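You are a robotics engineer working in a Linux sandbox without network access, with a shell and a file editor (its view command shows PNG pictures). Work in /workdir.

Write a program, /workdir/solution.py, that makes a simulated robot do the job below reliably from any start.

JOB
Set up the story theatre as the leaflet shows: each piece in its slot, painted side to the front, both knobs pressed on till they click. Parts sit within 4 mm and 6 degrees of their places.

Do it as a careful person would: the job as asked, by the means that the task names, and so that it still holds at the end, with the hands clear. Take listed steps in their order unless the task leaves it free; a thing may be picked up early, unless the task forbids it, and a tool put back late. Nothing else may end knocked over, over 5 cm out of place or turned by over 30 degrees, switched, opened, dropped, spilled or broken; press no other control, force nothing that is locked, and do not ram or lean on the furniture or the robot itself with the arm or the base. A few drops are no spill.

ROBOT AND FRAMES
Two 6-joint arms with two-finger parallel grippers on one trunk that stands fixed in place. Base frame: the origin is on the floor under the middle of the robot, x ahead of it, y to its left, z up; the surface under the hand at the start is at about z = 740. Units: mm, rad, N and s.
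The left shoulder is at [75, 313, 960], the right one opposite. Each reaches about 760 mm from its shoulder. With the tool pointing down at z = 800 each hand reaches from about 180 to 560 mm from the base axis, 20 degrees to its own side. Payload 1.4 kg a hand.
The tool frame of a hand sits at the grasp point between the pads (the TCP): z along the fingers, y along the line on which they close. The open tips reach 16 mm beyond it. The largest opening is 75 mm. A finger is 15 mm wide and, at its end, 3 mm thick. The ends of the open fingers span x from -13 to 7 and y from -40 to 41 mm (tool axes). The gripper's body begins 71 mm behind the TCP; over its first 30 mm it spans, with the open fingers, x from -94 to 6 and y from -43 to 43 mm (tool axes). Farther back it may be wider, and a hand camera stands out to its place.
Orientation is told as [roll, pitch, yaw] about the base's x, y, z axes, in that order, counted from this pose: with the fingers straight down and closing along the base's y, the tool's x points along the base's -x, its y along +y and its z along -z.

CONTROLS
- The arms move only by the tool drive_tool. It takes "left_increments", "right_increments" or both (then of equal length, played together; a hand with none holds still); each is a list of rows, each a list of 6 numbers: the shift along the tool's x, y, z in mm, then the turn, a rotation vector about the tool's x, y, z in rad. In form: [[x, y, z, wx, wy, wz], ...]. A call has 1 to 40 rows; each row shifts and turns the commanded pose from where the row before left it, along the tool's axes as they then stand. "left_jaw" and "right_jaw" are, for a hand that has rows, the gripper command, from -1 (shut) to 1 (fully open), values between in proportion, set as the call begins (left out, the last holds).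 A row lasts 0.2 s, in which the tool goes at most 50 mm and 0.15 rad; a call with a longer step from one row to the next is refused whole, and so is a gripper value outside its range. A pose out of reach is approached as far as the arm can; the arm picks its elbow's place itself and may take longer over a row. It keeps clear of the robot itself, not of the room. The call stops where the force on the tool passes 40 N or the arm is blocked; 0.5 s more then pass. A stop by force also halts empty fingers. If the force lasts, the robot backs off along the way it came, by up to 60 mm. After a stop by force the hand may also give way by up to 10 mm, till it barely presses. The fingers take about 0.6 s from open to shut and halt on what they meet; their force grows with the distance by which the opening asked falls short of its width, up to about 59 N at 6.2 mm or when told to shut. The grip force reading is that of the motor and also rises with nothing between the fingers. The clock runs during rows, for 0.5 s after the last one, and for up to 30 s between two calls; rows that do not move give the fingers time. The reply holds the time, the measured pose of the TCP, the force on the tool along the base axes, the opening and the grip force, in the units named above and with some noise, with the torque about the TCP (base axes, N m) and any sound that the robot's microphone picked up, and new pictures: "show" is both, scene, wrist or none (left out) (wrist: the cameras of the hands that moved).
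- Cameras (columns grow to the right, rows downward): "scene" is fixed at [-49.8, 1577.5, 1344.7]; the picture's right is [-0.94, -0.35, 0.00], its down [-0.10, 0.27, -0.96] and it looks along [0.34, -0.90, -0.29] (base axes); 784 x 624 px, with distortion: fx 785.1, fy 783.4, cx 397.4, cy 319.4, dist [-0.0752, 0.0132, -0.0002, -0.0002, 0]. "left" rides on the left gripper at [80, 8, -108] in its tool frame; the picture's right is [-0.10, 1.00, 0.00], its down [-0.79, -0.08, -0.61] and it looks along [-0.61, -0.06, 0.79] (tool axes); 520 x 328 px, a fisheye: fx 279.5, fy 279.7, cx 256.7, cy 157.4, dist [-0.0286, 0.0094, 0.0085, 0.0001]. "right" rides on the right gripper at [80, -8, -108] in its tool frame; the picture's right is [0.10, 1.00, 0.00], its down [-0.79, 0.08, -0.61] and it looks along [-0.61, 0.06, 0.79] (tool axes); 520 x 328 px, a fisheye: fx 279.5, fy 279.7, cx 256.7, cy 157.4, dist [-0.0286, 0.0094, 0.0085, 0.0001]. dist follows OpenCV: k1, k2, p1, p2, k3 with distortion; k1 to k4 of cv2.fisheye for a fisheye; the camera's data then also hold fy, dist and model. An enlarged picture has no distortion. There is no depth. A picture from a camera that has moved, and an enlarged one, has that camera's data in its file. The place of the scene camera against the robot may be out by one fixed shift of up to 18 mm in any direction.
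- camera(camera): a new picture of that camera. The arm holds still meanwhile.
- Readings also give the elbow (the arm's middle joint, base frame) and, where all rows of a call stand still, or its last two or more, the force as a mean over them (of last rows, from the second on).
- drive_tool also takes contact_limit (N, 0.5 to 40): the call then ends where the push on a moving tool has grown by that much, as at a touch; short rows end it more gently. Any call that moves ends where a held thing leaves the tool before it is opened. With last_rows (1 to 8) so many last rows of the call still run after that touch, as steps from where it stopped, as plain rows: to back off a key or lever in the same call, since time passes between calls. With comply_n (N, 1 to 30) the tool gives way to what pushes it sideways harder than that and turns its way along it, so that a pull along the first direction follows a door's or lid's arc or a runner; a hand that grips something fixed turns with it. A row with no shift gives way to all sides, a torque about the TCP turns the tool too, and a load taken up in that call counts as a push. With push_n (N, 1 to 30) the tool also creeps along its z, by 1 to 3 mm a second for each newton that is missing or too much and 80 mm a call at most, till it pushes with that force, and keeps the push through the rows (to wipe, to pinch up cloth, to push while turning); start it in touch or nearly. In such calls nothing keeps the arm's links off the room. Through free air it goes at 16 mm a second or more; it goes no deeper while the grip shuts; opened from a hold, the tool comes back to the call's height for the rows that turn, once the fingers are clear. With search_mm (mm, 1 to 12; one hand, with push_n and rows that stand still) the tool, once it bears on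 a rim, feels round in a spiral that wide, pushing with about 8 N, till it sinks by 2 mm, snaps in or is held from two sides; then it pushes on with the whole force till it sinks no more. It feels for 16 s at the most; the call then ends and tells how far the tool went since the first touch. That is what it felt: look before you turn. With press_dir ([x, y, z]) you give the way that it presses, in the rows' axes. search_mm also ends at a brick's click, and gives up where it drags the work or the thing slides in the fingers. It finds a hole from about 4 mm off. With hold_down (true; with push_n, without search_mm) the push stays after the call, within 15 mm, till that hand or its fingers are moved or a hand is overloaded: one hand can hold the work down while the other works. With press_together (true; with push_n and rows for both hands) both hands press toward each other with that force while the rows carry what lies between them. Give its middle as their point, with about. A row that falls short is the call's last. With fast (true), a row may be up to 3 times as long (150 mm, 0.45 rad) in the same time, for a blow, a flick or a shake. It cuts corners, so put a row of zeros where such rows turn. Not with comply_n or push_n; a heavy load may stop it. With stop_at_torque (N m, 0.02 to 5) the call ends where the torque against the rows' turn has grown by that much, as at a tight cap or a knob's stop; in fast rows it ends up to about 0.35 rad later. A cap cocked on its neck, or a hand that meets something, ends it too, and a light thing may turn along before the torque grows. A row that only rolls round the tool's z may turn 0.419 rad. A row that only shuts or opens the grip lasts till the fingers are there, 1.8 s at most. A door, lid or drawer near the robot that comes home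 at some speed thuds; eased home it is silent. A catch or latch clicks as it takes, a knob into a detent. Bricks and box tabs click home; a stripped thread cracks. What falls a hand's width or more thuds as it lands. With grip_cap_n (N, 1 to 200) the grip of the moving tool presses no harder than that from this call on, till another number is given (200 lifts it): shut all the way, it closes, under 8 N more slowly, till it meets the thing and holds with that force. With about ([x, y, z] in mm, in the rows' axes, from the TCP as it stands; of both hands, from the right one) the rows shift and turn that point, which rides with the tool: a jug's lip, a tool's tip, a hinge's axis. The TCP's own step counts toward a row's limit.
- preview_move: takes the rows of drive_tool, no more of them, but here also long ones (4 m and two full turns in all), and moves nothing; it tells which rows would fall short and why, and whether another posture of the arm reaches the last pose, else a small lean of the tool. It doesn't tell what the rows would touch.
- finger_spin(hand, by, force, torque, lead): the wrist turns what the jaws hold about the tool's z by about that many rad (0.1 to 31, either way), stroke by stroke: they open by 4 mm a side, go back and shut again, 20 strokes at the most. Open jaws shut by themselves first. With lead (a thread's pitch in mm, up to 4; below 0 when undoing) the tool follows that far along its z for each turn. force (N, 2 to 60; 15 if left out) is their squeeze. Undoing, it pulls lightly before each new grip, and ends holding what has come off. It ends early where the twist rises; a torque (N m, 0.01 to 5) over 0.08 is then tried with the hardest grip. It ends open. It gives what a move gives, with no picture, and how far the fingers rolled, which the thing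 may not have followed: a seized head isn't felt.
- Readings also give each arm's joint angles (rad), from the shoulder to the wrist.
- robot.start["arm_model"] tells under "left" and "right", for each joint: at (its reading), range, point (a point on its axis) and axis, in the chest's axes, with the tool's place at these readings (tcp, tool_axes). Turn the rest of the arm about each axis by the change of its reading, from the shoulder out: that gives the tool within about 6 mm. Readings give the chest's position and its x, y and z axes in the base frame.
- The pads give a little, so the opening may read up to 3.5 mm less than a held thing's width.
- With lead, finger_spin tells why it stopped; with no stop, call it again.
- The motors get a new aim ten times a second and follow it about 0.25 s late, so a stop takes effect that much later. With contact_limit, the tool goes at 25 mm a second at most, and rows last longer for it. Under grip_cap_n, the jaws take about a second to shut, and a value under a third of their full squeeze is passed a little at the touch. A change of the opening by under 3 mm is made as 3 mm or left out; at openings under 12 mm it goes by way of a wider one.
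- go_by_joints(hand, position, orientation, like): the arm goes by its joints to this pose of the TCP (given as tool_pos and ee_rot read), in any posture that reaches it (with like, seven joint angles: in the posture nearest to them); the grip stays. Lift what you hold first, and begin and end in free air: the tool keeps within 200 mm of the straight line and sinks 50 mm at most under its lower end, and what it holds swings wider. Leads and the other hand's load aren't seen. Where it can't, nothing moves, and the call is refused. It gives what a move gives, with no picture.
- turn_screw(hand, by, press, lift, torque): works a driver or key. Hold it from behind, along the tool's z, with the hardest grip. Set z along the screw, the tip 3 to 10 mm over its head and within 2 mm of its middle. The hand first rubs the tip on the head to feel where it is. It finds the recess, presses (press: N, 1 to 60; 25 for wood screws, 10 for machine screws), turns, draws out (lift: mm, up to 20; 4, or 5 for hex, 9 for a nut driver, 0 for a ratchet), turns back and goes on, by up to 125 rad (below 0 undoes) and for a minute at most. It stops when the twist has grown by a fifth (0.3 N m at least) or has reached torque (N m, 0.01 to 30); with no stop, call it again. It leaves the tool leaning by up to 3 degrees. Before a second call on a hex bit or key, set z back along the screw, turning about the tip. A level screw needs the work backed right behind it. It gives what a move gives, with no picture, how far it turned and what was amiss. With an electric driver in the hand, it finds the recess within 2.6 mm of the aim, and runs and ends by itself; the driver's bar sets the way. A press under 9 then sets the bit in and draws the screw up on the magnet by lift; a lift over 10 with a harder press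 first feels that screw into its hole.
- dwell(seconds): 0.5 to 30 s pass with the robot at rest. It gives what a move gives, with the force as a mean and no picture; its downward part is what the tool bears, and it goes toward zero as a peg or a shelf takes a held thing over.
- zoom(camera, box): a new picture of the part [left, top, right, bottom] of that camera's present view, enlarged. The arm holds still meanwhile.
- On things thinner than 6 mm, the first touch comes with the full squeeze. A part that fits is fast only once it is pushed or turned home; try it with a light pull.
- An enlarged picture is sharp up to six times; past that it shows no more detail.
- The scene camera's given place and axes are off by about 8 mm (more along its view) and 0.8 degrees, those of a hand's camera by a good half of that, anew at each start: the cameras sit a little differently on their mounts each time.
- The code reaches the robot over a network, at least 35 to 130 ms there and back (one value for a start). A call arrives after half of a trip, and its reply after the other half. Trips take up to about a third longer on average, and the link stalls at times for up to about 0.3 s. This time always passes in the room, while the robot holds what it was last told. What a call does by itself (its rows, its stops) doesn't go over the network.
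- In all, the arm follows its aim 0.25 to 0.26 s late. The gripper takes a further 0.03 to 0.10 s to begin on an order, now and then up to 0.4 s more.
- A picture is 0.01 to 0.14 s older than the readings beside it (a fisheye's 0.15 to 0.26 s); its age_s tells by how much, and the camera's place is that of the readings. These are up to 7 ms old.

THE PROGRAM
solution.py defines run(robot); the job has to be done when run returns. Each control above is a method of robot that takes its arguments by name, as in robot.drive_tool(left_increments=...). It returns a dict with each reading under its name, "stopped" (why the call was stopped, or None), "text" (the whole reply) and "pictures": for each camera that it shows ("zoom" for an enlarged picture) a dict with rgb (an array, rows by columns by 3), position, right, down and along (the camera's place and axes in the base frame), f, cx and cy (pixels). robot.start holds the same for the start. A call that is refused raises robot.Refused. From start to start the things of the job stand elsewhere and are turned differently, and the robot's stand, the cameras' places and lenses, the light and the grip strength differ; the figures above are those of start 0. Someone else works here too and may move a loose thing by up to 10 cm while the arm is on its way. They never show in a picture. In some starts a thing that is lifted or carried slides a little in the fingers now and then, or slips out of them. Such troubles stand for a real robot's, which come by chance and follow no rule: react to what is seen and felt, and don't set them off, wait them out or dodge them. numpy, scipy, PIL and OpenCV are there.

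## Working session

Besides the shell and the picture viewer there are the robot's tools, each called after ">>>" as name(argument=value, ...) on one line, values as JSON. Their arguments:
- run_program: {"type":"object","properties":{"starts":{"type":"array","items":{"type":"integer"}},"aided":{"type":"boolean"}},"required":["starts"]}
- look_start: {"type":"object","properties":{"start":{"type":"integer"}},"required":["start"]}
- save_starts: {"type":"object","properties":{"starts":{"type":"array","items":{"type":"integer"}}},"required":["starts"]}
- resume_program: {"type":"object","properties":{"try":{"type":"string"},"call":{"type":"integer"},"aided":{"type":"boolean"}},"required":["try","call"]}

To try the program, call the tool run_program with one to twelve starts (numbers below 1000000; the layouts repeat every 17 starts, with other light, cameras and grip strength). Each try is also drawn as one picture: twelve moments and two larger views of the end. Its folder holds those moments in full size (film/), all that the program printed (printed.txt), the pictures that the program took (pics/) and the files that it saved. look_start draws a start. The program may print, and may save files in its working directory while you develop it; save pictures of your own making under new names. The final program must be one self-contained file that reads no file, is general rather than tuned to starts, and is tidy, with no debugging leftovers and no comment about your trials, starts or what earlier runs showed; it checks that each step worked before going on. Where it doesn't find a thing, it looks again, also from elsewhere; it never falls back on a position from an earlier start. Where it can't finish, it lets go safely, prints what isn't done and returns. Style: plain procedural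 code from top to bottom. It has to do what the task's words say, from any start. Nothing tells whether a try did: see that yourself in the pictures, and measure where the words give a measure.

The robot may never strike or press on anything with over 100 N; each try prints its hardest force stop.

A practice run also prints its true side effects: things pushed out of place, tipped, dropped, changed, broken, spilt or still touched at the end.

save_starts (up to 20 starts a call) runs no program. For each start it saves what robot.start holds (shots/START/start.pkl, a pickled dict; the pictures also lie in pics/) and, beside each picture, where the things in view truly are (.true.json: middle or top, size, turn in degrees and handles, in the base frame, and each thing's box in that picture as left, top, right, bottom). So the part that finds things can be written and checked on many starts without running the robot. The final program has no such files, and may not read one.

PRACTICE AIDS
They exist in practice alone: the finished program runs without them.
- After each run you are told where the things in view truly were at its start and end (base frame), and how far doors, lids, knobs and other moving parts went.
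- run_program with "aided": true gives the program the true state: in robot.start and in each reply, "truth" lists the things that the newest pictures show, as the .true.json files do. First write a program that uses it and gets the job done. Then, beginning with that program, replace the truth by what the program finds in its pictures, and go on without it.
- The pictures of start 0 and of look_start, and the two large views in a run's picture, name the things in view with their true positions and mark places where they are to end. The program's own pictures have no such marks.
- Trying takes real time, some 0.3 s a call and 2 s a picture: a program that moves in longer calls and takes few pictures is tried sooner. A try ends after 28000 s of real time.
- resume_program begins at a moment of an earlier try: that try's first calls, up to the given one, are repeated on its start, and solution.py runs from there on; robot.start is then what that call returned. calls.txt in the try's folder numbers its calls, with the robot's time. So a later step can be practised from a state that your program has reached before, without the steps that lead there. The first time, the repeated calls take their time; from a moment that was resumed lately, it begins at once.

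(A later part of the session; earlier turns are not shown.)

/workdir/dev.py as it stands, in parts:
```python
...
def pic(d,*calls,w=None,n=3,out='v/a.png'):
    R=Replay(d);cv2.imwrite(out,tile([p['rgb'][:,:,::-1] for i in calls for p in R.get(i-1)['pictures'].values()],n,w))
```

```bash
cd /workdir && awk -F'[][]' '$2>=535 && $2<=615' runs/033_start88/log.txt | grep -v " key" | cut -c1-140 | head -75; python -c "
exec(open('dev.py').read());pic('runs/033_start88',562,563,591,592,w=400,n=4)"
```

```text
[535] shut 21.1 [-0.87 -0.55  0.71  0.19  0.03  0.16]
[536] lifted [ 0.51  0.07 -3.81] 21.1 None
[536] checkpoint taken right pillar
[542] sight r stage 0.92
[542] sight lz stage 0.95
[542] thing right pillar 0.73 [ 0.05  0.04  0.49 -0.17 -0.37  0.37]
[542] measured right pillar [-0.61  1.16 51.13  0.47 -0.24  0.34]
[542] checkpoint above right pillar
[544] sight r stage 0.92
[545] corner (1, -1) 9.33 [3.9  3.86 1.94]
[557] sight r stage 0.9
[557] sight lz stage 0.92
[557] thing right pillar 0.79 [-0.91 -0.51  0.9  -0.17  0.67  0.6 ]
[557] measured right pillar [-0.08 -2.51  8.72 12.46  4.39  1.32]
[557]   true [ 0.94  0.45 -4.99]
[561] pressed [-0.06  5.48 19.16  1.07 -0.47  1.01] [-1.98  3.08  6.9 ] None
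[563] wider r stage 6 0.46 0.45 [-4.56  0.46 -0.01]
[563] wider r stage 3 0.46 0.43 [ 4.46  0.73 -0.01]
[563] sight r stage 0.46
[563] wider lz stage 6 0.34 0.38 [-6.99  1.43 -0.02]
[563] wider lz stage 3 0.34 0.38 [ 3.76 -1.84 -0.  ]
[563] sight lz stage 0.34
[563] TROUBLE the stage is not where it had been
[566] sight l board 1.0
[566] wider l tray 6 0.62 0.7 [-0.11 -0.8  -0.  ]
[566] wider l tray 3 0.7 0.66 [2.32 9.05 0.01]
[566] sight l tray 0.7
[566] sight l stage 0.78
[566] checkpoint taken right pillar
[570] sight r stage 0.9
[570] sight lz stage 0.93
[570] thing right pillar 0.82 [ 0.34  1.58 -1.26  0.96 -0.87 -0.78]
[570] measured right pillar [ 0.98  1.83 48.12  0.91 -0.57 -1.96]
[570] checkpoint above right pillar
[572] sight r stage 0.89
[574] corner (1, 1) 9.33 [3.03 3.89 0.56]
[586] sight r stage 0.86
[586] sight lz stage 0.86
[586] thing right pillar 0.82 [-0.72 -1.   -0.04 -0.65  0.56  0.09]
[586] measured right pillar [  0.85   1.94   7.8  -14.25   4.63  -0.28]
[586]   true [ 0.17  1.33 -6.07]
[590] pressed [-1.38 -3.11  7.39 -0.34  0.27  0.06] [1.39 0.17 7.04] None
[592] wider r stage 6 0.37 0.35 [ 2.28 -1.84 -0.01]
[592] wider r stage 3 0.37 0.38 [-3.02  4.63 -0.  ]
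[592] sight r stage 0.37
[592] wider lz stage 6 0.41 0.4 [-0.04  1.75  0.01]
[592] wider lz stage 3 0.41 0.41 [ 0.07 -0.03 -0.  ]
[592] sight lz stage 0.41
[592] TROUBLE the stage is not where it had been
[594] sight l board 0.94
[594] sight l tray 0.82
[594] wider l stage 6 0.34 0.33 [ 4.74 -0.49  0.03]
[594] wider l stage 3 0.34 0.33 [-0.15  0.12 -0.  ]
[594] sight l stage 0.34
[594] find l stage [0.29, 0.33]
[596] sight l board 0.94
[596] sight l tray 0.87
[596] wider l stage 6 0.35 0.35 [4.25 2.8  0.01]
[596] wider l stage 3 0.35 0.35 [-0.15  0.85  0.  ]
[596] sight l stage 0.35
[596] find l stage [0.29, 0.34]
[598] sight l board 0.96
[598] sight l tray 0.84
[598] wider l stage 6 0.36 0.26 [ 9.05 -5.2   0.  ]
[598] wider l stage 3 0.36 0.34 [-0.11  0.06  0.  ]
[598] sight l stage 0.36
[598] find l stage [0.28, 0.34]
[600] sight l board 1.0
[600] wider l tray 6 0.61 0.82 [ 0.06 -0.36  0.  ]
[600] sight l tray 0.82
[600] wider l stage 6 0.43 0.46 [0.73 3.46 0.01]
[600] wider l stage 3 0.43 0.44 [-0.16 -2.04  0.  ]
[600] sight l stage 0.43
[600] find l stage [0.33, 0.42]
[602] sight l board 0.87
```

View /workdir/v/a.png

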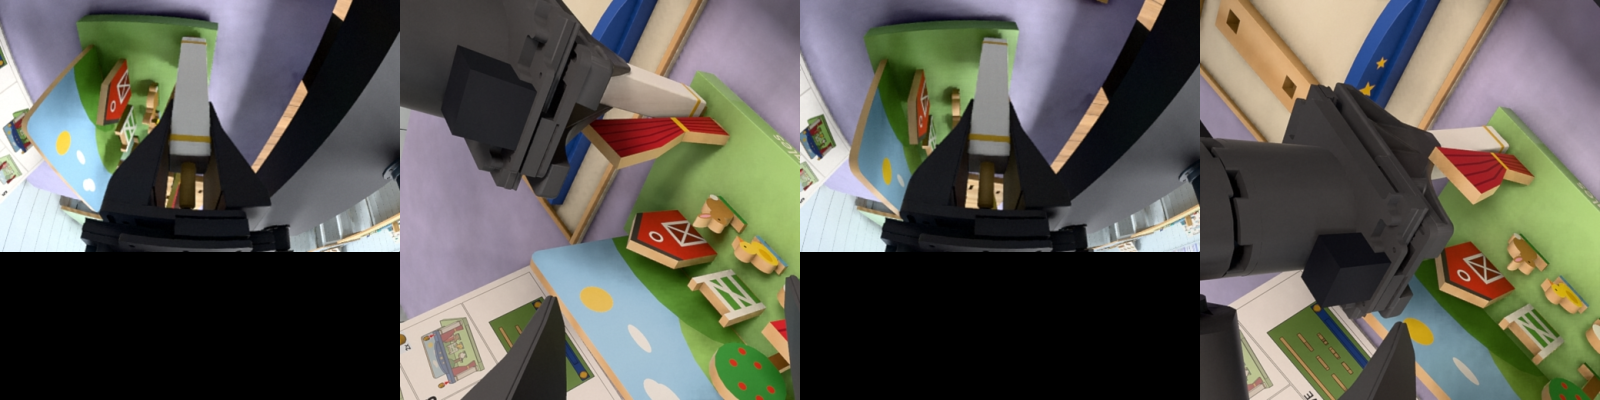

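```bash
cd /workdir && awk -F'[][]' '($2>=545 && $2<=561)||($2>=574 && $2<=590)' runs/033_start88/log.txt | grep " key\|pressed" | sed -E 's/ +/ /g; s/ None//' | cut -c1-120; awk -F'[][]' '$2>=602 && $2<=730' runs/033_start88/log.txt | grep -v " key\|sight\|wider\|find\|thing\|loose" | sed -E 's/ +/ /g; s/ None//' | cut -c1-120; grep -h -A22 "taken .* pillar" runs/033_start8[0-4]/log.txt >/dev/null; for d in runs/033_* runs/027_*; do awk '/above .* pillar/{p=1} /done .* pillar/{p=0} p&&/ true /{gsub(/[][]/," ");printf "%s ",$NF} p&&/pressed/{gsub(/[][]/," ");printf "(%d) ",$5}' $d/log.txt; echo -n "| "; done
```

```text
[546] key [3.5 2.8] [ 4.69 4.72 -1.23] [ 9.62 10.84 -1.11] [0.79 1.03 1.83]
[547] key [3.5 2.8] [ 4.5 4.83 -2.22] [ 9.63 10.89 -1.23] [-1.94 -1.58 3.95]
[548] key [3.5 2.8] [ 4.56 4.58 -2.59] [ 9.64 10.89 -1.23] [-0.99 -1.23 3.21]
[549] key [-6.5 2.8] [ 3.29 5.1 -2.53] [ 9.38 12.26 -1.75] [1.28 3.86 4.11]
[550] key [-15.94 2.8 ] [ 1.65 5.26 -2.76] [ 9.45 13.61 -1.41] [1.37 3.5 4.78]
[551] key [-22.91 2.8 ] [-2.11 6.09 -2.74] [ 9.35 14.16 -1.38] [0.2 3.96 4.78]
[552] key [-22.91 2.8 ] [-2.59 6.83 -2.3 ] [9.69 4.06 0.71] [-3.59 -2.55 2.78]
[553] key [-22.91 -7.2 ] [-1.62 5.79 -2.23] [11.2 3.81 0.85] [3.85 4.3 2.73]
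[554] key [-22.91 -17.2 ] [-0.9 -0.49 -4.18] [11.88 3.75 0.75] [4.2 5.01 0.75]
[555] key [-22.91 -20.96] [-0.64 -0.81 -6.36] [12.41 3.7 0.74] [1.91 1.56 3.9 ]
[558] key [-11.46 -20.96] [ 0.94 0.85 -5.64] [8.12 2.52 0.62] [-2.47 -2.65 2.82]
[559] key [ -5.73 -13.97] [-0.82 2.52 2.03] [2.54 1.64 1.4 ] [-9.26 -3.11 9.86]
[560] key [0. 0.] [-0.33 6.12 7.39] [0.75 0.87 1.2 ] [-8.76 -4.96 5.92]
[561] pressed [-0.06 5.48 19.16 1.07 -0.47 1.01] [-1.98 3.08 6.9 ]
[575] key [3.5 2.8] [ 3.99 3.54 -2.53] [-9.64 10.47 0.88] [-0.73 -0.17 2.35]
[576] key [3.5 2.8] [ 3.79 3.44 -2.93] [-9.68 10.48 0.78] [0.02 0.02 4. ]
[577] key [-6.5 2.8] [ 3.34 3.94 -3.2 ] [-9.66 12.12 0.87] [5.02 3.25 3.57]
[578] key [-16.01 2.8 ] [ 1.16 4.07 -3.53] [-9.87 13.66 1.06] [5.11 4.28 3.66]
[579] key [-22.25 2.8 ] [-1.03 4.16 -3.64] [-9.78 14.25 1.12] [4.84 4.62 3.45]
[580] key [-22.25 2.8 ] [-2.83 4.27 -3.86] [-10. 3.81 1.06] [-3.13 -0.99 4.22]
[581] key [-22.25 -7.2 ] [-3.05 2.35 -4.52] [-11.3 3.62 0.35] [-6.67 -0.36 2.97]
[582] key [-22.25 -15.23] [-3.39 -0.13 -6.13] [-12.26 3.57 0.05] [-7.78 -0.21 1.88]
[583] key [-22.25 -19.53] [-3.14 -0.01 -7.21] [-12.85 3.69 -0.11] [-8.18 0.15 3.82]
[584] key [-22.25 -24.01] [-3.94 -0.82 -7.41] [-13.55 3.7 -0.09] [-8.63 -0.02 2.67]
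[587] key [-11.12 -24.01] [ 0.74 0.61 -6.28] [-9.64 2.61 0.11] [2.49 2.97 5.14]
[588] key [ -5.56 -16.01] [ 2.34 2.42 -6.13] [-4.03 1.78 0.36] [5.08 1.17 8.03]
[589] key [0. 0.] [ 3.17 3.86 -4.4 ] [-1.5 0.61 0.32] [5.95 0.89 4.51]
[590] pressed [-1.38 -3.11 7.39 -0.34 0.27 0.06] [1.39 0.17 7.04]
[610] checkpoint taken right pillar
[613] TROUBLE the stage is not where it had been
[632] checkpoint taken right pillar
[635] TROUBLE the stage is not where it had been
[647] checkpoint taken right pillar
[650] TROUBLE the stage is not where it had been
[662] checkpoint taken right pillar
[665] TROUBLE the stage is not where it had been
[677] checkpoint taken right pillar
[681] TROUBLE the stage is not where it had been
[693] checkpoint taken right pillar
[697] measured right pillar [ 8.55 6.01 42.84 0.64 -0.36 0.63]
[697] checkpoint above right pillar
[700] corner (1, 1) 6.53 [3.31 1.28 1.43]
[712] measured right pillar [ 0.47 0.95 7.19 -8.48 4.67 0.86]
[712] true [ 0.66 0.84 -6.24]
[716] pressed [ 0.85 -3.42 3.45 -0.28 -0.09 -0.05] [-2.37 -3.17 5.94]
[718] measured right pillar [-0.09 0.13 3.49 0. 3. -0.1 ]
[719] pressed [ 0.26 1.29 0.17 0.22 -0.35 -0.38] [-1.78 -0.08 10.61]
[721] measured right pillar [-0.59 0.29 0.16 0.27 -0.09 -0.61]
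[722] opened [-3.56 -4.55 2.79 0.92 -0.79 -0.05]
[726] placed right pillar [-0.48 0.3 -0.3 0.02 0.01 -0.46] [-0.3 -0.3]
[726] checkpoint done right pillar
[726] grasp right arch [ 4.99 -0. 38.89 28.16 -0. 177.78] [0.43, 0.45, 0.45]
[729] TROUBLE the arch has moved
[729] grasp right arch [ 4.99 -0. 38.89 28.16 -0. 177.78] [0.44, 0.45, 0.45]
-5.09 (0) -4.81 (0) | -3.81 (1) -4.16 (0) | 0.92 -3.2 (2) -5.34 (0) | 0.55 -2.21 (2) -1.29 -5.73 (0) | -4.02 (0) -5.02 (0) | -6.02 (0) -4.38 (0) | -4.89 (0) -4.37 (-2) | -4.57 (1) -6.25 (-1) | 0.39 (2) -4.46 (0) | -4.61 (4) (0) -3.94 (0) | -2.7 (2) -5.36 (0) | -5.74 (0) -4.99 (19) -6.07 (7) -6.24 (3) (0) | -5.22 (0) -4.09 (0) | -4.68 (1) -4.81 (-2) | 0.4 -2.85 (1) (0) -3.88 (0) | -2.78 (2) -4.38 (0) | -5.66 (1) -5.47 (0) | -4.1 (1) -4.69 (0) | -4.86 (1) -4.14 (-1) | -0.42 (3) (3) -5.35 (0) | -4.63 (0) -5.11 (0) | -1.37 (12) -1.8 (1) -2.6 (0) | -2.46 (2) -5.93 (0) | 1.16 -3.31 (0) -3.21 (0) | 
```

```bash
cd /workdir && ls && wc -l src/*.py && diff -r src src_033 && echo same
```

```text
b.sh
dev.py
devhead.py
droptest.py
e1.py
e2.py
e40.py
e41.py
ed.py
edges.pkl
fake.py
fall_46_backdrop.pkl
fall_46_tree.pkl
fall_48_hare.pkl
fall_48_left_curtain.pkl
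fall_49_duck.pkl
fall_49_tree.pkl
final.py
final_try.py
kin.py
lay.py
lg.sh
old
old_run_closeups.py
par.sh
pics
rp.py
runs
shots
solution.py
src
src_020
src_022
src_027
src_033
start0
t1.py
t10.py
t11.py
t12.py
t13.py
t14.py
t15.py
t16.py
t17.py
t18.py
t19.py
t2.py
t20.py
t21.py
t22.py
t23.py
t24.py
t25.py
t26.py
t27.py
t28.py
t29.py
t3.py
t30.py
t31.py
t32.py
t33.py
t34.py
t35.py
t36.py
t37.py
t38.py
t39.py
t4.py
t40.py
t41.py
t42.py
t5.py
t6.py
t7.py
t8.py
t9.py
tmp_run.py
v
    84 src/a_geo.py
   220 src/b_models.py
   202 src/c_vision.py
    89 src/d_arm.py
   208 src/e_belief.py
   177 src/f_motion.py
   330 src/g_find.py
   584 src/h_job.py
   204 src/i_drag.py
   172 src/j_steps.py
  2270 total
same
```

```bash
cd /workdir && cat final.py && cat b.sh && cat ed.py && cat devhead.py && cat tmp_run.py
```

```text
"""Builds the tidy program from src/ by dropping the note()/checkpoint() statements."""
import ast, glob, sys
text=''.join(open(f).read() for f in sorted(glob.glob('src/*.py')))
drop=set()
for n in ast.walk(ast.parse(text)):
    if isinstance(n,ast.Expr) and isinstance(n.value,ast.Call) and getattr(n.value.func,'id','') in('note','checkpoint'):
        drop|=set(range(n.lineno,n.end_lineno+1))
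text=''.join(l for i,l in enumerate(text.splitlines(True),1) if i not in drop).replace('def main(robot):','def run(robot):')
open(sys.argv[1] if len(sys.argv)>1 else 'solution.py','w').write(text)
exec(text,{})
cat src/*.py devhead.py tmp_run.py > solution.py && python -c "exec(open('solution.py').read())"
def sub(f,a,b,n=1):
    f=f if '/' in f or f.endswith('.py') else __import__('glob').glob(f'src/{f}_*.py')[0]
    s=open(f).read(); assert s.count(a)>=1,(f,a); assert n==0 or s.count(a)==n,(f,a,s.count(a)); open(f,'w').write(s.replace(a,b))


import glob, pickle, time, copy, traceback
np.set_printoptions(precision=2,suppress=True,linewidth=200)
import io
LOG=io.StringIO();np.set_printoptions(legacy='1.25');FAKE=[0];REC=[];SAVE=[0]
def dg(v): return np.r_[v[:3],np.degrees(v[3:])]
def de(A,B): return dg(untwist(inv(A)@B))
def overlay(view,parts,scale=2):
    im=cv2.resize(view['rgb'][:,:,::-1],None,fx=scale,fy=scale,interpolation=cv2.INTER_CUBIC)
    for u in (pixels(view,seen_edges(view,parts,np.eye(4),[],3000)[:,:3])+.5)*scale-.5:
        cv2.circle(im,(int(round(u[0])),int(round(u[1]))),0,(255,0,255),-1)
    return im
def note(*a):
    print(f'[{len(REC)}]',*[np.round(x,2) if isinstance(x,float) else (x['hand'][0]+('z' if 'model' not in x else '')) if isinstance(x,dict) and 'hand' in x else x for x in a],file=LOG)
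class Recorder:
    def __init__(s,r): s.r=r;s.start=r.start;s.Refused=r.Refused
    def __getattr__(s,n):
        def f(**k):
            r=getattr(s.r,n)(**k)
            for l in r.get('text','').split('\n'):
                if l and not l.startswith(('left_','right_','chest','time','left joints','right joints')) and n not in('camera','zoom'): note('   TEXT',l[:260])
            REC.append((n,k,{a:(b if a!='pictures' else {c:{x:y for x,y in p.items() if x!='rgb'} for c,p in b.items()}) for a,b in r.items()}))
            return r
        return f
def dev_run(robot,body):
    t=time.time()
    try: body(Recorder(robot))
    except Exception: note(traceback.format_exc());print(traceback.format_exc()[-300:])
    open('log.txt','w').write(LOG.getvalue())
    print('calls',len(REC),'sim',STATE['reply']['time'],'real',round(time.time()-t),'cpu',round(time.process_time()))
    if not FAKE[0]: pickle.dump((robot.start,REC),open('rec.pkl','wb'))
def checkpoint(tag):
    note('checkpoint',tag)
    if not FAKE[0]: pickle.dump({k:v for k,v in STATE.items() if k not in('robot',)},open(f'state_{len(REC)}.pkl','wb'))
def forces(h,r=None):
    r=r or STATE['reply'];return np.array(r.get(h+'_mean force',r[h+'_ft_force']))
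def resume(robot,d,n):
    STATE.update(pickle.load(open(glob.glob(f'/workdir/runs/{d}*/state_{n}.pkl')[0],'rb')));STATE['robot']=robot
    if 'left_tool_pos' in robot.start: STATE['reply']=robot.start
    call('dwell',seconds=.5)


def run(robot):
    dev_run(robot, main)
```

```bash
cd /workdir && cat src/a_geo.py src/b_models.py src/d_arm.py
```

```text
import itertools
import math

import cv2
import numpy as np
from scipy.optimize import least_squares
from scipy.sparse.csgraph import dijkstra
from scipy.spatial import KDTree
from scipy.spatial.transform import Rotation
from scipy.stats import theilslopes

# ---------------------------------------------------------------- poses (4 x 4, mm)

DEG = np.pi / 180


def pose(x=0.0, y=0.0, z=0.0, rx=0.0, ry=0.0, rz=0.0):
    """A shift, and turns about the fixed x, y, z axes in that order."""
    a, b, c, d, e, f = math.cos(rx), math.sin(rx), math.cos(ry), math.sin(ry), math.cos(rz), math.sin(rz)
    return np.array([[e * c, e * d * b - f * a, e * d * a + f * b, x],
                     [f * c, f * d * b + e * a, f * d * a - e * b, y],
                     [-d, c * b, c * a, z],
                     [0, 0, 0, 1.0]])


def twist(v):
    """The pose of a shift v[:3] and a rotation vector v[3:]."""
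    T = np.eye(4)
    T[:3, :3] = cv2.Rodrigues(np.array(v[3:], float))[0]
    T[:3, 3] = v[:3]
    return T


def untwist(T):
    return np.r_[T[:3, 3], Rotation.from_matrix(T[:3, :3]).as_rotvec()]


def inv(T):
    out = np.eye(4)
    out[:3, :3] = T[:3, :3].T
    out[:3, 3] = -T[:3, :3].T @ T[:3, 3]
    return out


def adjoint(T):
    """Turns a small twist of the frame T into one of the frame that T is given in."""
    R = T[:3, :3]
    return np.block([[R, np.cross(T[:3, 3], R.T).T], [np.zeros((3, 3)), R]])


def apply(T, points):
    return np.asarray(points, float) @ T[:3, :3].T + T[:3, 3]


def yaw_of(T):
    return np.arctan2(T[1, 0], T[0, 0])


def wrap(a):
    return (a + np.pi) % (2 * np.pi) - np.pi


def norm(v):
    return np.linalg.norm(v, axis=-1)


def gap_between(A, B):
    """Distance and angle between two poses."""
    d = untwist(inv(A) @ B)
    return norm(d[:3]), norm(d[3:])


def shifted(T, by):
    """T moved along the base axes."""
    out = T.copy()
    out[:3, 3] += by
    return out


def blend(A, B, share):
    return A @ twist(untwist(inv(A) @ B) * share)


STATE = {}


# ---------------------------------------------------------------- shapes of the kit

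UPRIGHT = pose(rx=90 * DEG)  # a prism whose outline is drawn in x and z


def rectangle(width, depth, x=0.0, y=0.0):
    return np.array([(-1, -1), (1, -1), (1, 1), (-1, 1)]) * (width / 2, depth / 2) + (x, y)


def box(x0, x1, z0, z1):
    return rectangle(x1 - x0, z1 - z0, (x0 + x1) / 2, (z0 + z1) / 2)


def oval(x, y, a, b=None, sides=24):
    t = np.linspace(0, 2 * np.pi, sides, endpoint=False)
    return np.c_[x + a * np.cos(t), y + (b or a) * np.sin(t)]


def inside(polygon, xy):
    a, b = polygon, np.roll(polygon, -1, 0)
    x, y = xy[:, :1], xy[:, 1:]
    crosses = (a[:, 1] > y) != (b[:, 1] > y)
    at = a[:, 0] + (y - a[:, 1]) * (b[:, 0] - a[:, 0]) / (b[:, 1] - a[:, 1] + 1e-12)
    return (crosses & (x < at)).sum(1) % 2 == 1


def prism(polygon, low, high, T=np.eye(4)):
    polygon = np.array(polygon, float)
    if cv2.contourArea(polygon.astype(np.float32), True) < 0:
        polygon = polygon[::-1]
    corners = np.array([[*polygon.min(0), low], [*polygon.max(0), high]])
    return dict(polygon=polygon, span=(low, high), T=T, middle=corners.mean(0), half=(corners[1] - corners[0]) / 2)


def block(x0, x1, y0, y1, z0, z1):
    return prism(box(x0, x1, y0, y1), z0, z1)


def edge_samples(a, b, n1, n2, sharp=True, light=(0, 0, 0), pitch=2.0):
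    """Rows of (point, direction, both faces' normals, way to the lighter side, sharpness) along a line."""
    a, b = np.array(a, float), np.array(b, float)
    count = max(1, round(norm(b - a) / pitch))
    return [np.r_[a + (b - a) * (i + 0.5) / count, (b - a) / norm(b - a), n1, n2, light, sharp]
            for i in range(count)]


def outward(polygon):
    e = np.roll(polygon, -1, 0) - polygon
    return np.c_[e[:, 1], -e[:, 0], np.zeros(len(e))] / norm(e)[:, None]


def moved_samples(rows, T):
    rows = np.array(rows)
    rows[:, :15] = (rows[:, :15].reshape(-1, 5, 3) @ T[:3, :3].T).reshape(-1, 15)
    rows[:, :3] += T[:3, 3]
    return rows


def prism_samples(solid, pitch=2.0, bottom=True):
    polygon, (low, high) = solid['polygon'], solid['span']
    normals, rows = outward(polygon), []
    for i, (a, b) in enumerate(zip(polygon, np.roll(polygon, -1, 0))):
        rows += edge_samples([*a, high], [*b, high], (0, 0, 1), normals[i], pitch=pitch)
        if bottom:
            rows += edge_samples([*a, low], [*b, low], (0, 0, -1), normals[i], pitch=pitch)
        rows += edge_samples([*a, low], [*a, high], normals[i - 1], normals[i],
                             normals[i - 1] @ normals[i] < 0.65, pitch=pitch)
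    return list(moved_samples(rows, solid['T']))


def rim_samples(polygon, z, pitch=2.0, dark_inside=False):
    """A hole's rim or a painted line in an upward face."""
    rows = []
    for a, b, n in zip(polygon, np.roll(polygon, -1, 0), outward(polygon)):
        rows += edge_samples([*a, z], [*b, z], (0, 0, 1), (0, 0, 1), light=0.1 * n * dark_inside, pitch=pitch)
    return rows


def surface_points(solid, pitch):
    polygon, (low, high) = solid['polygon'], solid['span']
    rim = np.concatenate([np.linspace(a, b, int(norm(b - a) / pitch) + 1, endpoint=False)
                          for a, b in zip(polygon, np.roll(polygon, -1, 0))])
    grid = np.array(list(itertools.product(*(np.arange(a + 1, b, 1.5 * pitch)
                                             for a, b in zip(polygon.min(0), polygon.max(0))))))
    layers = [(rim, z) for z in np.linspace(low, high, int((high - low) / pitch) + 2)]
    layers += [(grid[inside(polygon, grid)], z) for z in (low, high)]
    return apply(solid['T'], np.concatenate([np.c_[xy, np.full(len(xy), z)] for xy, z in layers]))


def make_model(solids, rows=(), pitch=12):
    """Solids to hide and to avoid, edges to seek in pictures, and points of the surface."""
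    points = np.concatenate([surface_points(solid, pitch) for solid in solids])
    keep = np.unique(np.round(points / (0.4 * pitch)), axis=0, return_index=True)[1]
    return dict(solids=solids, edges=np.array(rows).reshape(-1, 16), points=points[keep],
                low=points.min(0), high=points.max(0))


def flat_model(outlines, paint, tab, pitch=1.5):
    """A piece of 8 mm ply: its origin is on top of the tab's middle, its painted side faces -y."""
    solids = [prism(o, -4, 4, UPRIGHT) for o in outlines + [box(-tab / 2, tab / 2, -TAB, 0)]]
    rows = []
    for solid in solids:
        own = np.array(prism_samples(solid, pitch))
        beside = (own[:, :3] + 0.15 * (own[:, 6:9] + own[:, 9:12]))[:, ::2]
        covered = np.any([inside(other['polygon'], beside) for other in solids if other is not solid], 0)
        rows += list(own[~covered])
    for patch in paint:
        rows += list(moved_samples(rim_samples(np.array(patch, float), 4, pitch), UPRIGHT))
    return make_model(solids, rows)


def curtain_model(side):
    outline = np.array([(-12, 0), (12, 0), (4, 41), (19, 80), (26, 120), (-12, 120)]) * (side, 1)
    return flat_model([outline], [box(-12, 4.3, 38, 44) * (side, 1)], 18, 2)


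def backdrop_model():
    corner = oval(0, 0, 12)[:7] + (98, 113)
    outline = np.r_[[(-110, 0), (110, 0)], corner, corner[::-1] * (-1, 1)]
    return flat_model([outline], [oval(51.5, 98, 13), oval(7.5, 88, 14, 5)], 160, 4)


def stage_model():
    slab = prism(rectangle(280, 156), -22, 0)
    rows = prism_samples(slab, 4, bottom=False)
    for x, y, length, _, _ in SLOTS.values():
        rows += rim_samples(rectangle(length + 0.4, 8.4, x, y), 0, 1.5, True)
    for x in (-122, 122):
        rows += rim_samples(rectangle(14.4, 14.4, x, -56), 0, 1.5, True)
    return make_model([slab], rows, 20)


def board_model():
    slab = prism(rectangle(260, 300), -16, 0)
    rows = prism_samples(slab, 4, bottom=False)
    for _, _, length, x, y in SLOTS.values():
        rows += rim_samples(rectangle(length + 0.4, 8.4, x, y), 0, 2.5, True)
    return make_model([slab], rows, 20)


def tray_model():
    walls = [prism(rectangle(*size), 0, 6) for size in ((5, 310, -132.5), (5, 310, 132.5), (270, 5, 0, -152.5), (270, 5, 0, 152.5))]
    holder = prism(rectangle(120, 40, 35, 70), 0, 14)
    rows = prism_samples(holder, 2)
    for rim in (rectangle(270, 310), rectangle(260, 300)[::-1]):
        for a, b, n in zip(rim, np.roll(rim, -1, 0), outward(rim)):
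            rows += edge_samples([*a, 6], [*b, 6], (0, 0, 1), n, False, 0.1 * n, 3)
            rows += edge_samples([*a, 0.1], [*b, 0.1], n, n, True, 0.1 * n, 3)
    pegs = [prism(oval(x, -70, 3.5, sides=8), 0, 7) for x in (-5, 75)]
    return make_model(walls + pegs + [holder, block(-135, 135, -155, 155, -6, 0)], rows, 30)


def pillar_model():
    square = rectangle(22, 22)
    body, tab, peg = prism(square, 0, SHOULDER), prism(rectangle(14, 14), -TAB, 0), prism(oval(0, 0, 4), SHOULDER, PEG_TOP)
    rows = prism_samples(body, 2.3) + prism_samples(tab, 1.3) + prism_samples(peg, 1.3, False)
    for z in (9, 13, SHOULDER - 13, SHOULDER - 9):
        for a, b, n in zip(square, np.roll(square, -1, 0), outward(square)):
            rows += edge_samples([*a, z], [*b, z], n, n)
    return make_model([body, tab, peg], rows)


def arch_model():
    bar = prism(rectangle(270, 22), 0, 16)
    crest = prism(oval(0, 16, 85, 24, 32)[:17], -6, 6, UPRIGHT)
    rows = prism_samples(bar, 3) + [row for row in prism_samples(crest, 3) if row[2] > 16.1]
    for x in (-122, 122):
        rows += rim_samples(oval(x, 0, 4.5, sides=16), 16, 2, True)
    t = np.arange(10) * np.pi / 5
    star = np.c_[-np.sin(t), np.cos(t)] * np.tile([[1], [0.42]], (5, 1))
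    for x, z, size, turn in [(*s, turn) for s in ((0, 26.5, 9), (-26, 24.5, 6), (26, 24.5, 6)) for turn in (0, np.pi)]:
        rows += list(moved_samples(rim_samples(star * size + (x, z), 6), pose(rz=turn) @ UPRIGHT))
    return make_model([bar, crest], rows)


def knob_model():
    profile = np.array([(0, 0), (8.6, 0), (10.3, 2.5), (10.3, 12.3), (8.4, 17.8), (3, 22), (0, 22)])
    normals, rows, half = outward(profile), [], np.pi / 24
    for t in np.arange(24) * 2 * half:
        for i in range(1, len(profile) - 1):
            (r, z), (r_up, z_up) = profile[i:i + 2]
            below, above = [np.array([n[0], 0, n[1]]) for n in normals[i - 1:i + 1]]
            left, right = pose(rz=t - half)[:3, :3], pose(rz=t + half)[:3, :3]
            mid = pose(rz=t)[:3, :3]
            rows += edge_samples(left @ (r, 0, z), right @ (r, 0, z), mid @ below, mid @ above, False, pitch=1.3)
            if r_up:
                rows += edge_samples(mid @ (r, 0, z), mid @ (r_up, 0, z_up), left @ above, right @ above, False, pitch=1.1)
    return make_model([prism(oval(0, 0, 8.5, sides=12), 0.5, 16)], rows)


TAB, SHOULDER, PEG_TOP = 12, 125, 150
# x and y on the stage, tab's length, x and y on the scenery board; in the leaflet's order
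SLOTS = {'hare': (47, -16, 20, 75, -115), 'duck': (0, -16, 20, 0, -115), 'sheep': (-47, -16, 20, -75, -115),
         'barn': (66, 22, 30, 85, -45), 'gate': (-2, 22, 30, 0, -45), 'tree': (-68, 22, 30, -85, -45),
         'backdrop': (0, 60, 160, 0, 115),
         'left curtain': (-96, -56, 18, -57, 35), 'right curtain': (96, -56, 18, 57, 35)}
FOOT = box(-17, 17, 0, 5)
MODELS = {
    'stage': stage_model(), 'board': board_model(), 'tray': tray_model(), 'arch': arch_model(),
    'hare': flat_model([FOOT, oval(3, 15, 12), oval(-7, 27, 8, 6), oval(-4, 38, 3, 9), oval(15.5, 10, 3.5, 4)],
                       [oval(-4, 39, 1.4, 6, 12), oval(-9, 28, 1.1, sides=6)], 20, 1),
    'duck': flat_model([FOOT, oval(-1, 13, 13, 9), oval(7, 25, 7), [(13, 22.4), (20, 24.7), (13, 27.5)]],
                       [oval(-3, 14, 7, 4), oval(8.6, 27, 1.1, sides=6)], 20, 1),
    'sheep': flat_model([FOOT, box(-9, 10, 4, 14), oval(1, 21, 15, 11), oval(-14.6, 28, 6, 5.5)],
                        [box(-9, -4, 5, 11), box(5, 10, 5, 11)], 20, 1),
    'barn': flat_model([[(-28, 0), (28, 0), (28, 48), (0, 76), (-28, 48)]],
                       [box(-14, 14, 0, 32), oval(0, 49, 6)], 30),
    'gate': flat_model([box(-22, -16, 0, 48), box(16, 22, 0, 48), box(-22, 22, 0, 40)], [box(-16, 16, 0, 6.7)], 30),
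    'tree': flat_model([box(-19, 19, 0, 5), box(-6, 6, 4, 45), oval(0, 68.3, 28, 26.7)],
                       [oval(x, z, 3, sides=10) for x, z in ((-4, 82), (-17, 77), (13, 74), (-15, 62), (4, 56), (18, 59))],
                       30),
    'backdrop': backdrop_model(), 'left curtain': curtain_model(1), 'right curtain': curtain_model(-1),
}
PILLARS, KNOBS = ('left pillar', 'right pillar'), ('left knob', 'right knob')
LOOSE = {'arch': 'blue', **dict.fromkeys(KNOBS, 'yellow')}  # parts that may stand anywhere, and their colours
HOMES = {**{name: ('board', pose(*slot[3:])) for name, slot in SLOTS.items()},
         **{name: ('tray', pose(x, 70, 14)) for name, x in zip(PILLARS, (-5, 75))}}
MODELS.update(dict.fromkeys(PILLARS, pillar_model()), **dict.fromkeys(KNOBS, knob_model()))


# ---------------------------------------------------------------- the arms

SIDE = {'left': 1, 'right': -1}
OTHER = {'left': 'right', 'right': 'left'}
DOWN = pose(ry=np.pi)  # fingers straight down, closing along y
UPPER_ARM, FOREARM, FOREARM_BEND = 264.0, math.hypot(245, 60), math.atan2(245, 60)
# joints: azimuth, shoulder, elbow, wrist pitch, wrist swing, roll
LOWEST = np.array([-2.5, -1.536, 0.30, -1.536, -1.536, -2.059])
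HIGHEST = np.array([2.5, 2.059, 3.054, 1.536, 1.536, 2.059])


def link_poses(hand, q):
    """Shoulder, elbow, wrist pitch joint, wrist centre and tool."""
    shoulder = pose(60, 300 * SIDE[hand], 960, rz=q[0]) @ pose(20, ry=q[1])
    elbow = shoulder @ pose(z=UPPER_ARM, ry=q[2] - np.pi / 2)
    pitch = elbow @ pose(245, 0, 60, ry=q[3] - np.pi / 2)
    wrist = pitch @ pose(z=-74, rx=q[4])
    return shoulder, elbow, pitch, wrist, wrist @ pose(rz=q[5]) @ pose(-44, 0, -166.3, ry=np.pi)


def forward(hand, q):
    return link_poses(hand, q)[-1]


def inverse(hand, T):
    """The joints for a tool pose, and how far inside the arm's limits that is (rad, below 0: outside)."""
    wrist = apply(T, (-44, 0, -166.3)) - (60, 300 * SIDE[hand], 960)
    azimuth = math.atan2(wrist[1], wrist[0])
    own = pose(rz=-azimuth) @ T
    pitch, swing = math.atan2(-own[2, 2], own[0, 2]), math.asin(np.clip(own[1, 2], -1, 1))
    pitch = wrap(pitch - np.pi / 2) + np.pi / 2
    roll = yaw_of(pose(rx=swing, ry=pitch - np.pi / 2).T @ own @ DOWN)
    out, up = math.hypot(wrist[0], wrist[1]) - 20 - 74 * math.cos(pitch), wrist[2] + 74 * math.sin(pitch)
    span = math.hypot(out, up)
    bend = math.acos(np.clip((span**2 - UPPER_ARM**2 - FOREARM**2) / (2 * UPPER_ARM * FOREARM), -1, 1))
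    shoulder = math.atan2(out, up) - math.atan2(FOREARM * math.sin(bend), UPPER_ARM + FOREARM * math.cos(bend))
    elbow = bend + np.pi / 2 - FOREARM_BEND
    q = np.array([azimuth, shoulder, elbow, pitch + np.pi / 2 - shoulder - elbow, swing, roll])
    return q, min((q - LOWEST).min(), (HIGHEST - q).min(), (UPPER_ARM + FOREARM - span) / 100)


def finger_model(side):
    """One finger, its inner face at y = 0; its edges are the outline that the hand's own camera sees."""
    solids = [prism(outline, *sorted((-side * inner, -side * outer)), UPRIGHT) for outline, inner, outer in (
        ([(7, 16), (-7, 16), (-25, -4), (7, -4)], 0, 6.5), ([(7, -4), (-25, -4), (-47, -30), (7, -30)], 1, 16),
        ([(7, -30), (-47, -30), (-94, -70), (7, -70)], 2, 28))]
    line = np.array([(6.5, 24.1, -50), (6.5, 15.7, -30), (6.5, 7.3, -9), (6.5, 5.2, 4), (6.5, 2.9, 16), (6.5, 0, 16),
                     (-7.2, 0, 15.8), (-43.7, 1.85, -27)]) * (1, side, 1)
    rows = [row for a, b in zip(line, line[1:]) for row in edge_samples(a, b, (5, 0, -3), (5, 0, -3), pitch=1.5)]
    return make_model(solids, rows, 10)


FINGERS = {side: finger_model(side) for side in (1, -1)}
SKIN = np.concatenate([surface_points(solid, 3) for solid in FINGERS[1]['solids'][:2]])
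PALM = make_model([block(-94, 8, -46, 46, -101, -62), block(-78, -10, -34, 34, -200, -101)], pitch=22)
CAMERA = make_model([block(64, 98, -24, 24, -128, -92), block(-10, 64, -14, 14, -135, -105)], pitch=18)
LINKS = [make_model([block(*sizes)], pitch=45) for sizes in (
    (-45, 45, -45, 45, -40, 300), (-40, 285, -40, 40, -40, 100), (-40, 80, -40, 40, -110, 40))]


def finger_parts(T, gap):
    return [(FINGERS[side], T @ pose(y=side * gap / 2)) for side in (1, -1)]


def finger_skin(T, gap):
    """Close-set points on the front halves of both fingers."""
    return apply(T, np.concatenate([(SKIN + (0, gap / 2, 0)) * (1, side, 1) for side in (1, -1)]))


def arm_parts(hand, q, gap):
    """The arm as (model, pose) pairs, the camera first."""
    *links, _, T = link_poses(hand, q)
    return [(CAMERA, T), (PALM, T)] + finger_parts(T, gap) + list(zip(LINKS, links))


def read_gap(hand):
    return STATE['reply'][hand + '_finger_gap']


def read_tool(hand):
    reply = STATE['reply']
    return pose(*reply[hand + '_tool_pos'], *reply[hand + '_ee_rot']) @ DOWN


def read_joints(hand):
    a, s = STATE['reply'][hand + '_joint angles'], SIDE[hand]
    return np.array([-s * a[0], a[1], a[3], a[4], s * (a[5] - np.pi / 2), s * a[6]])
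```

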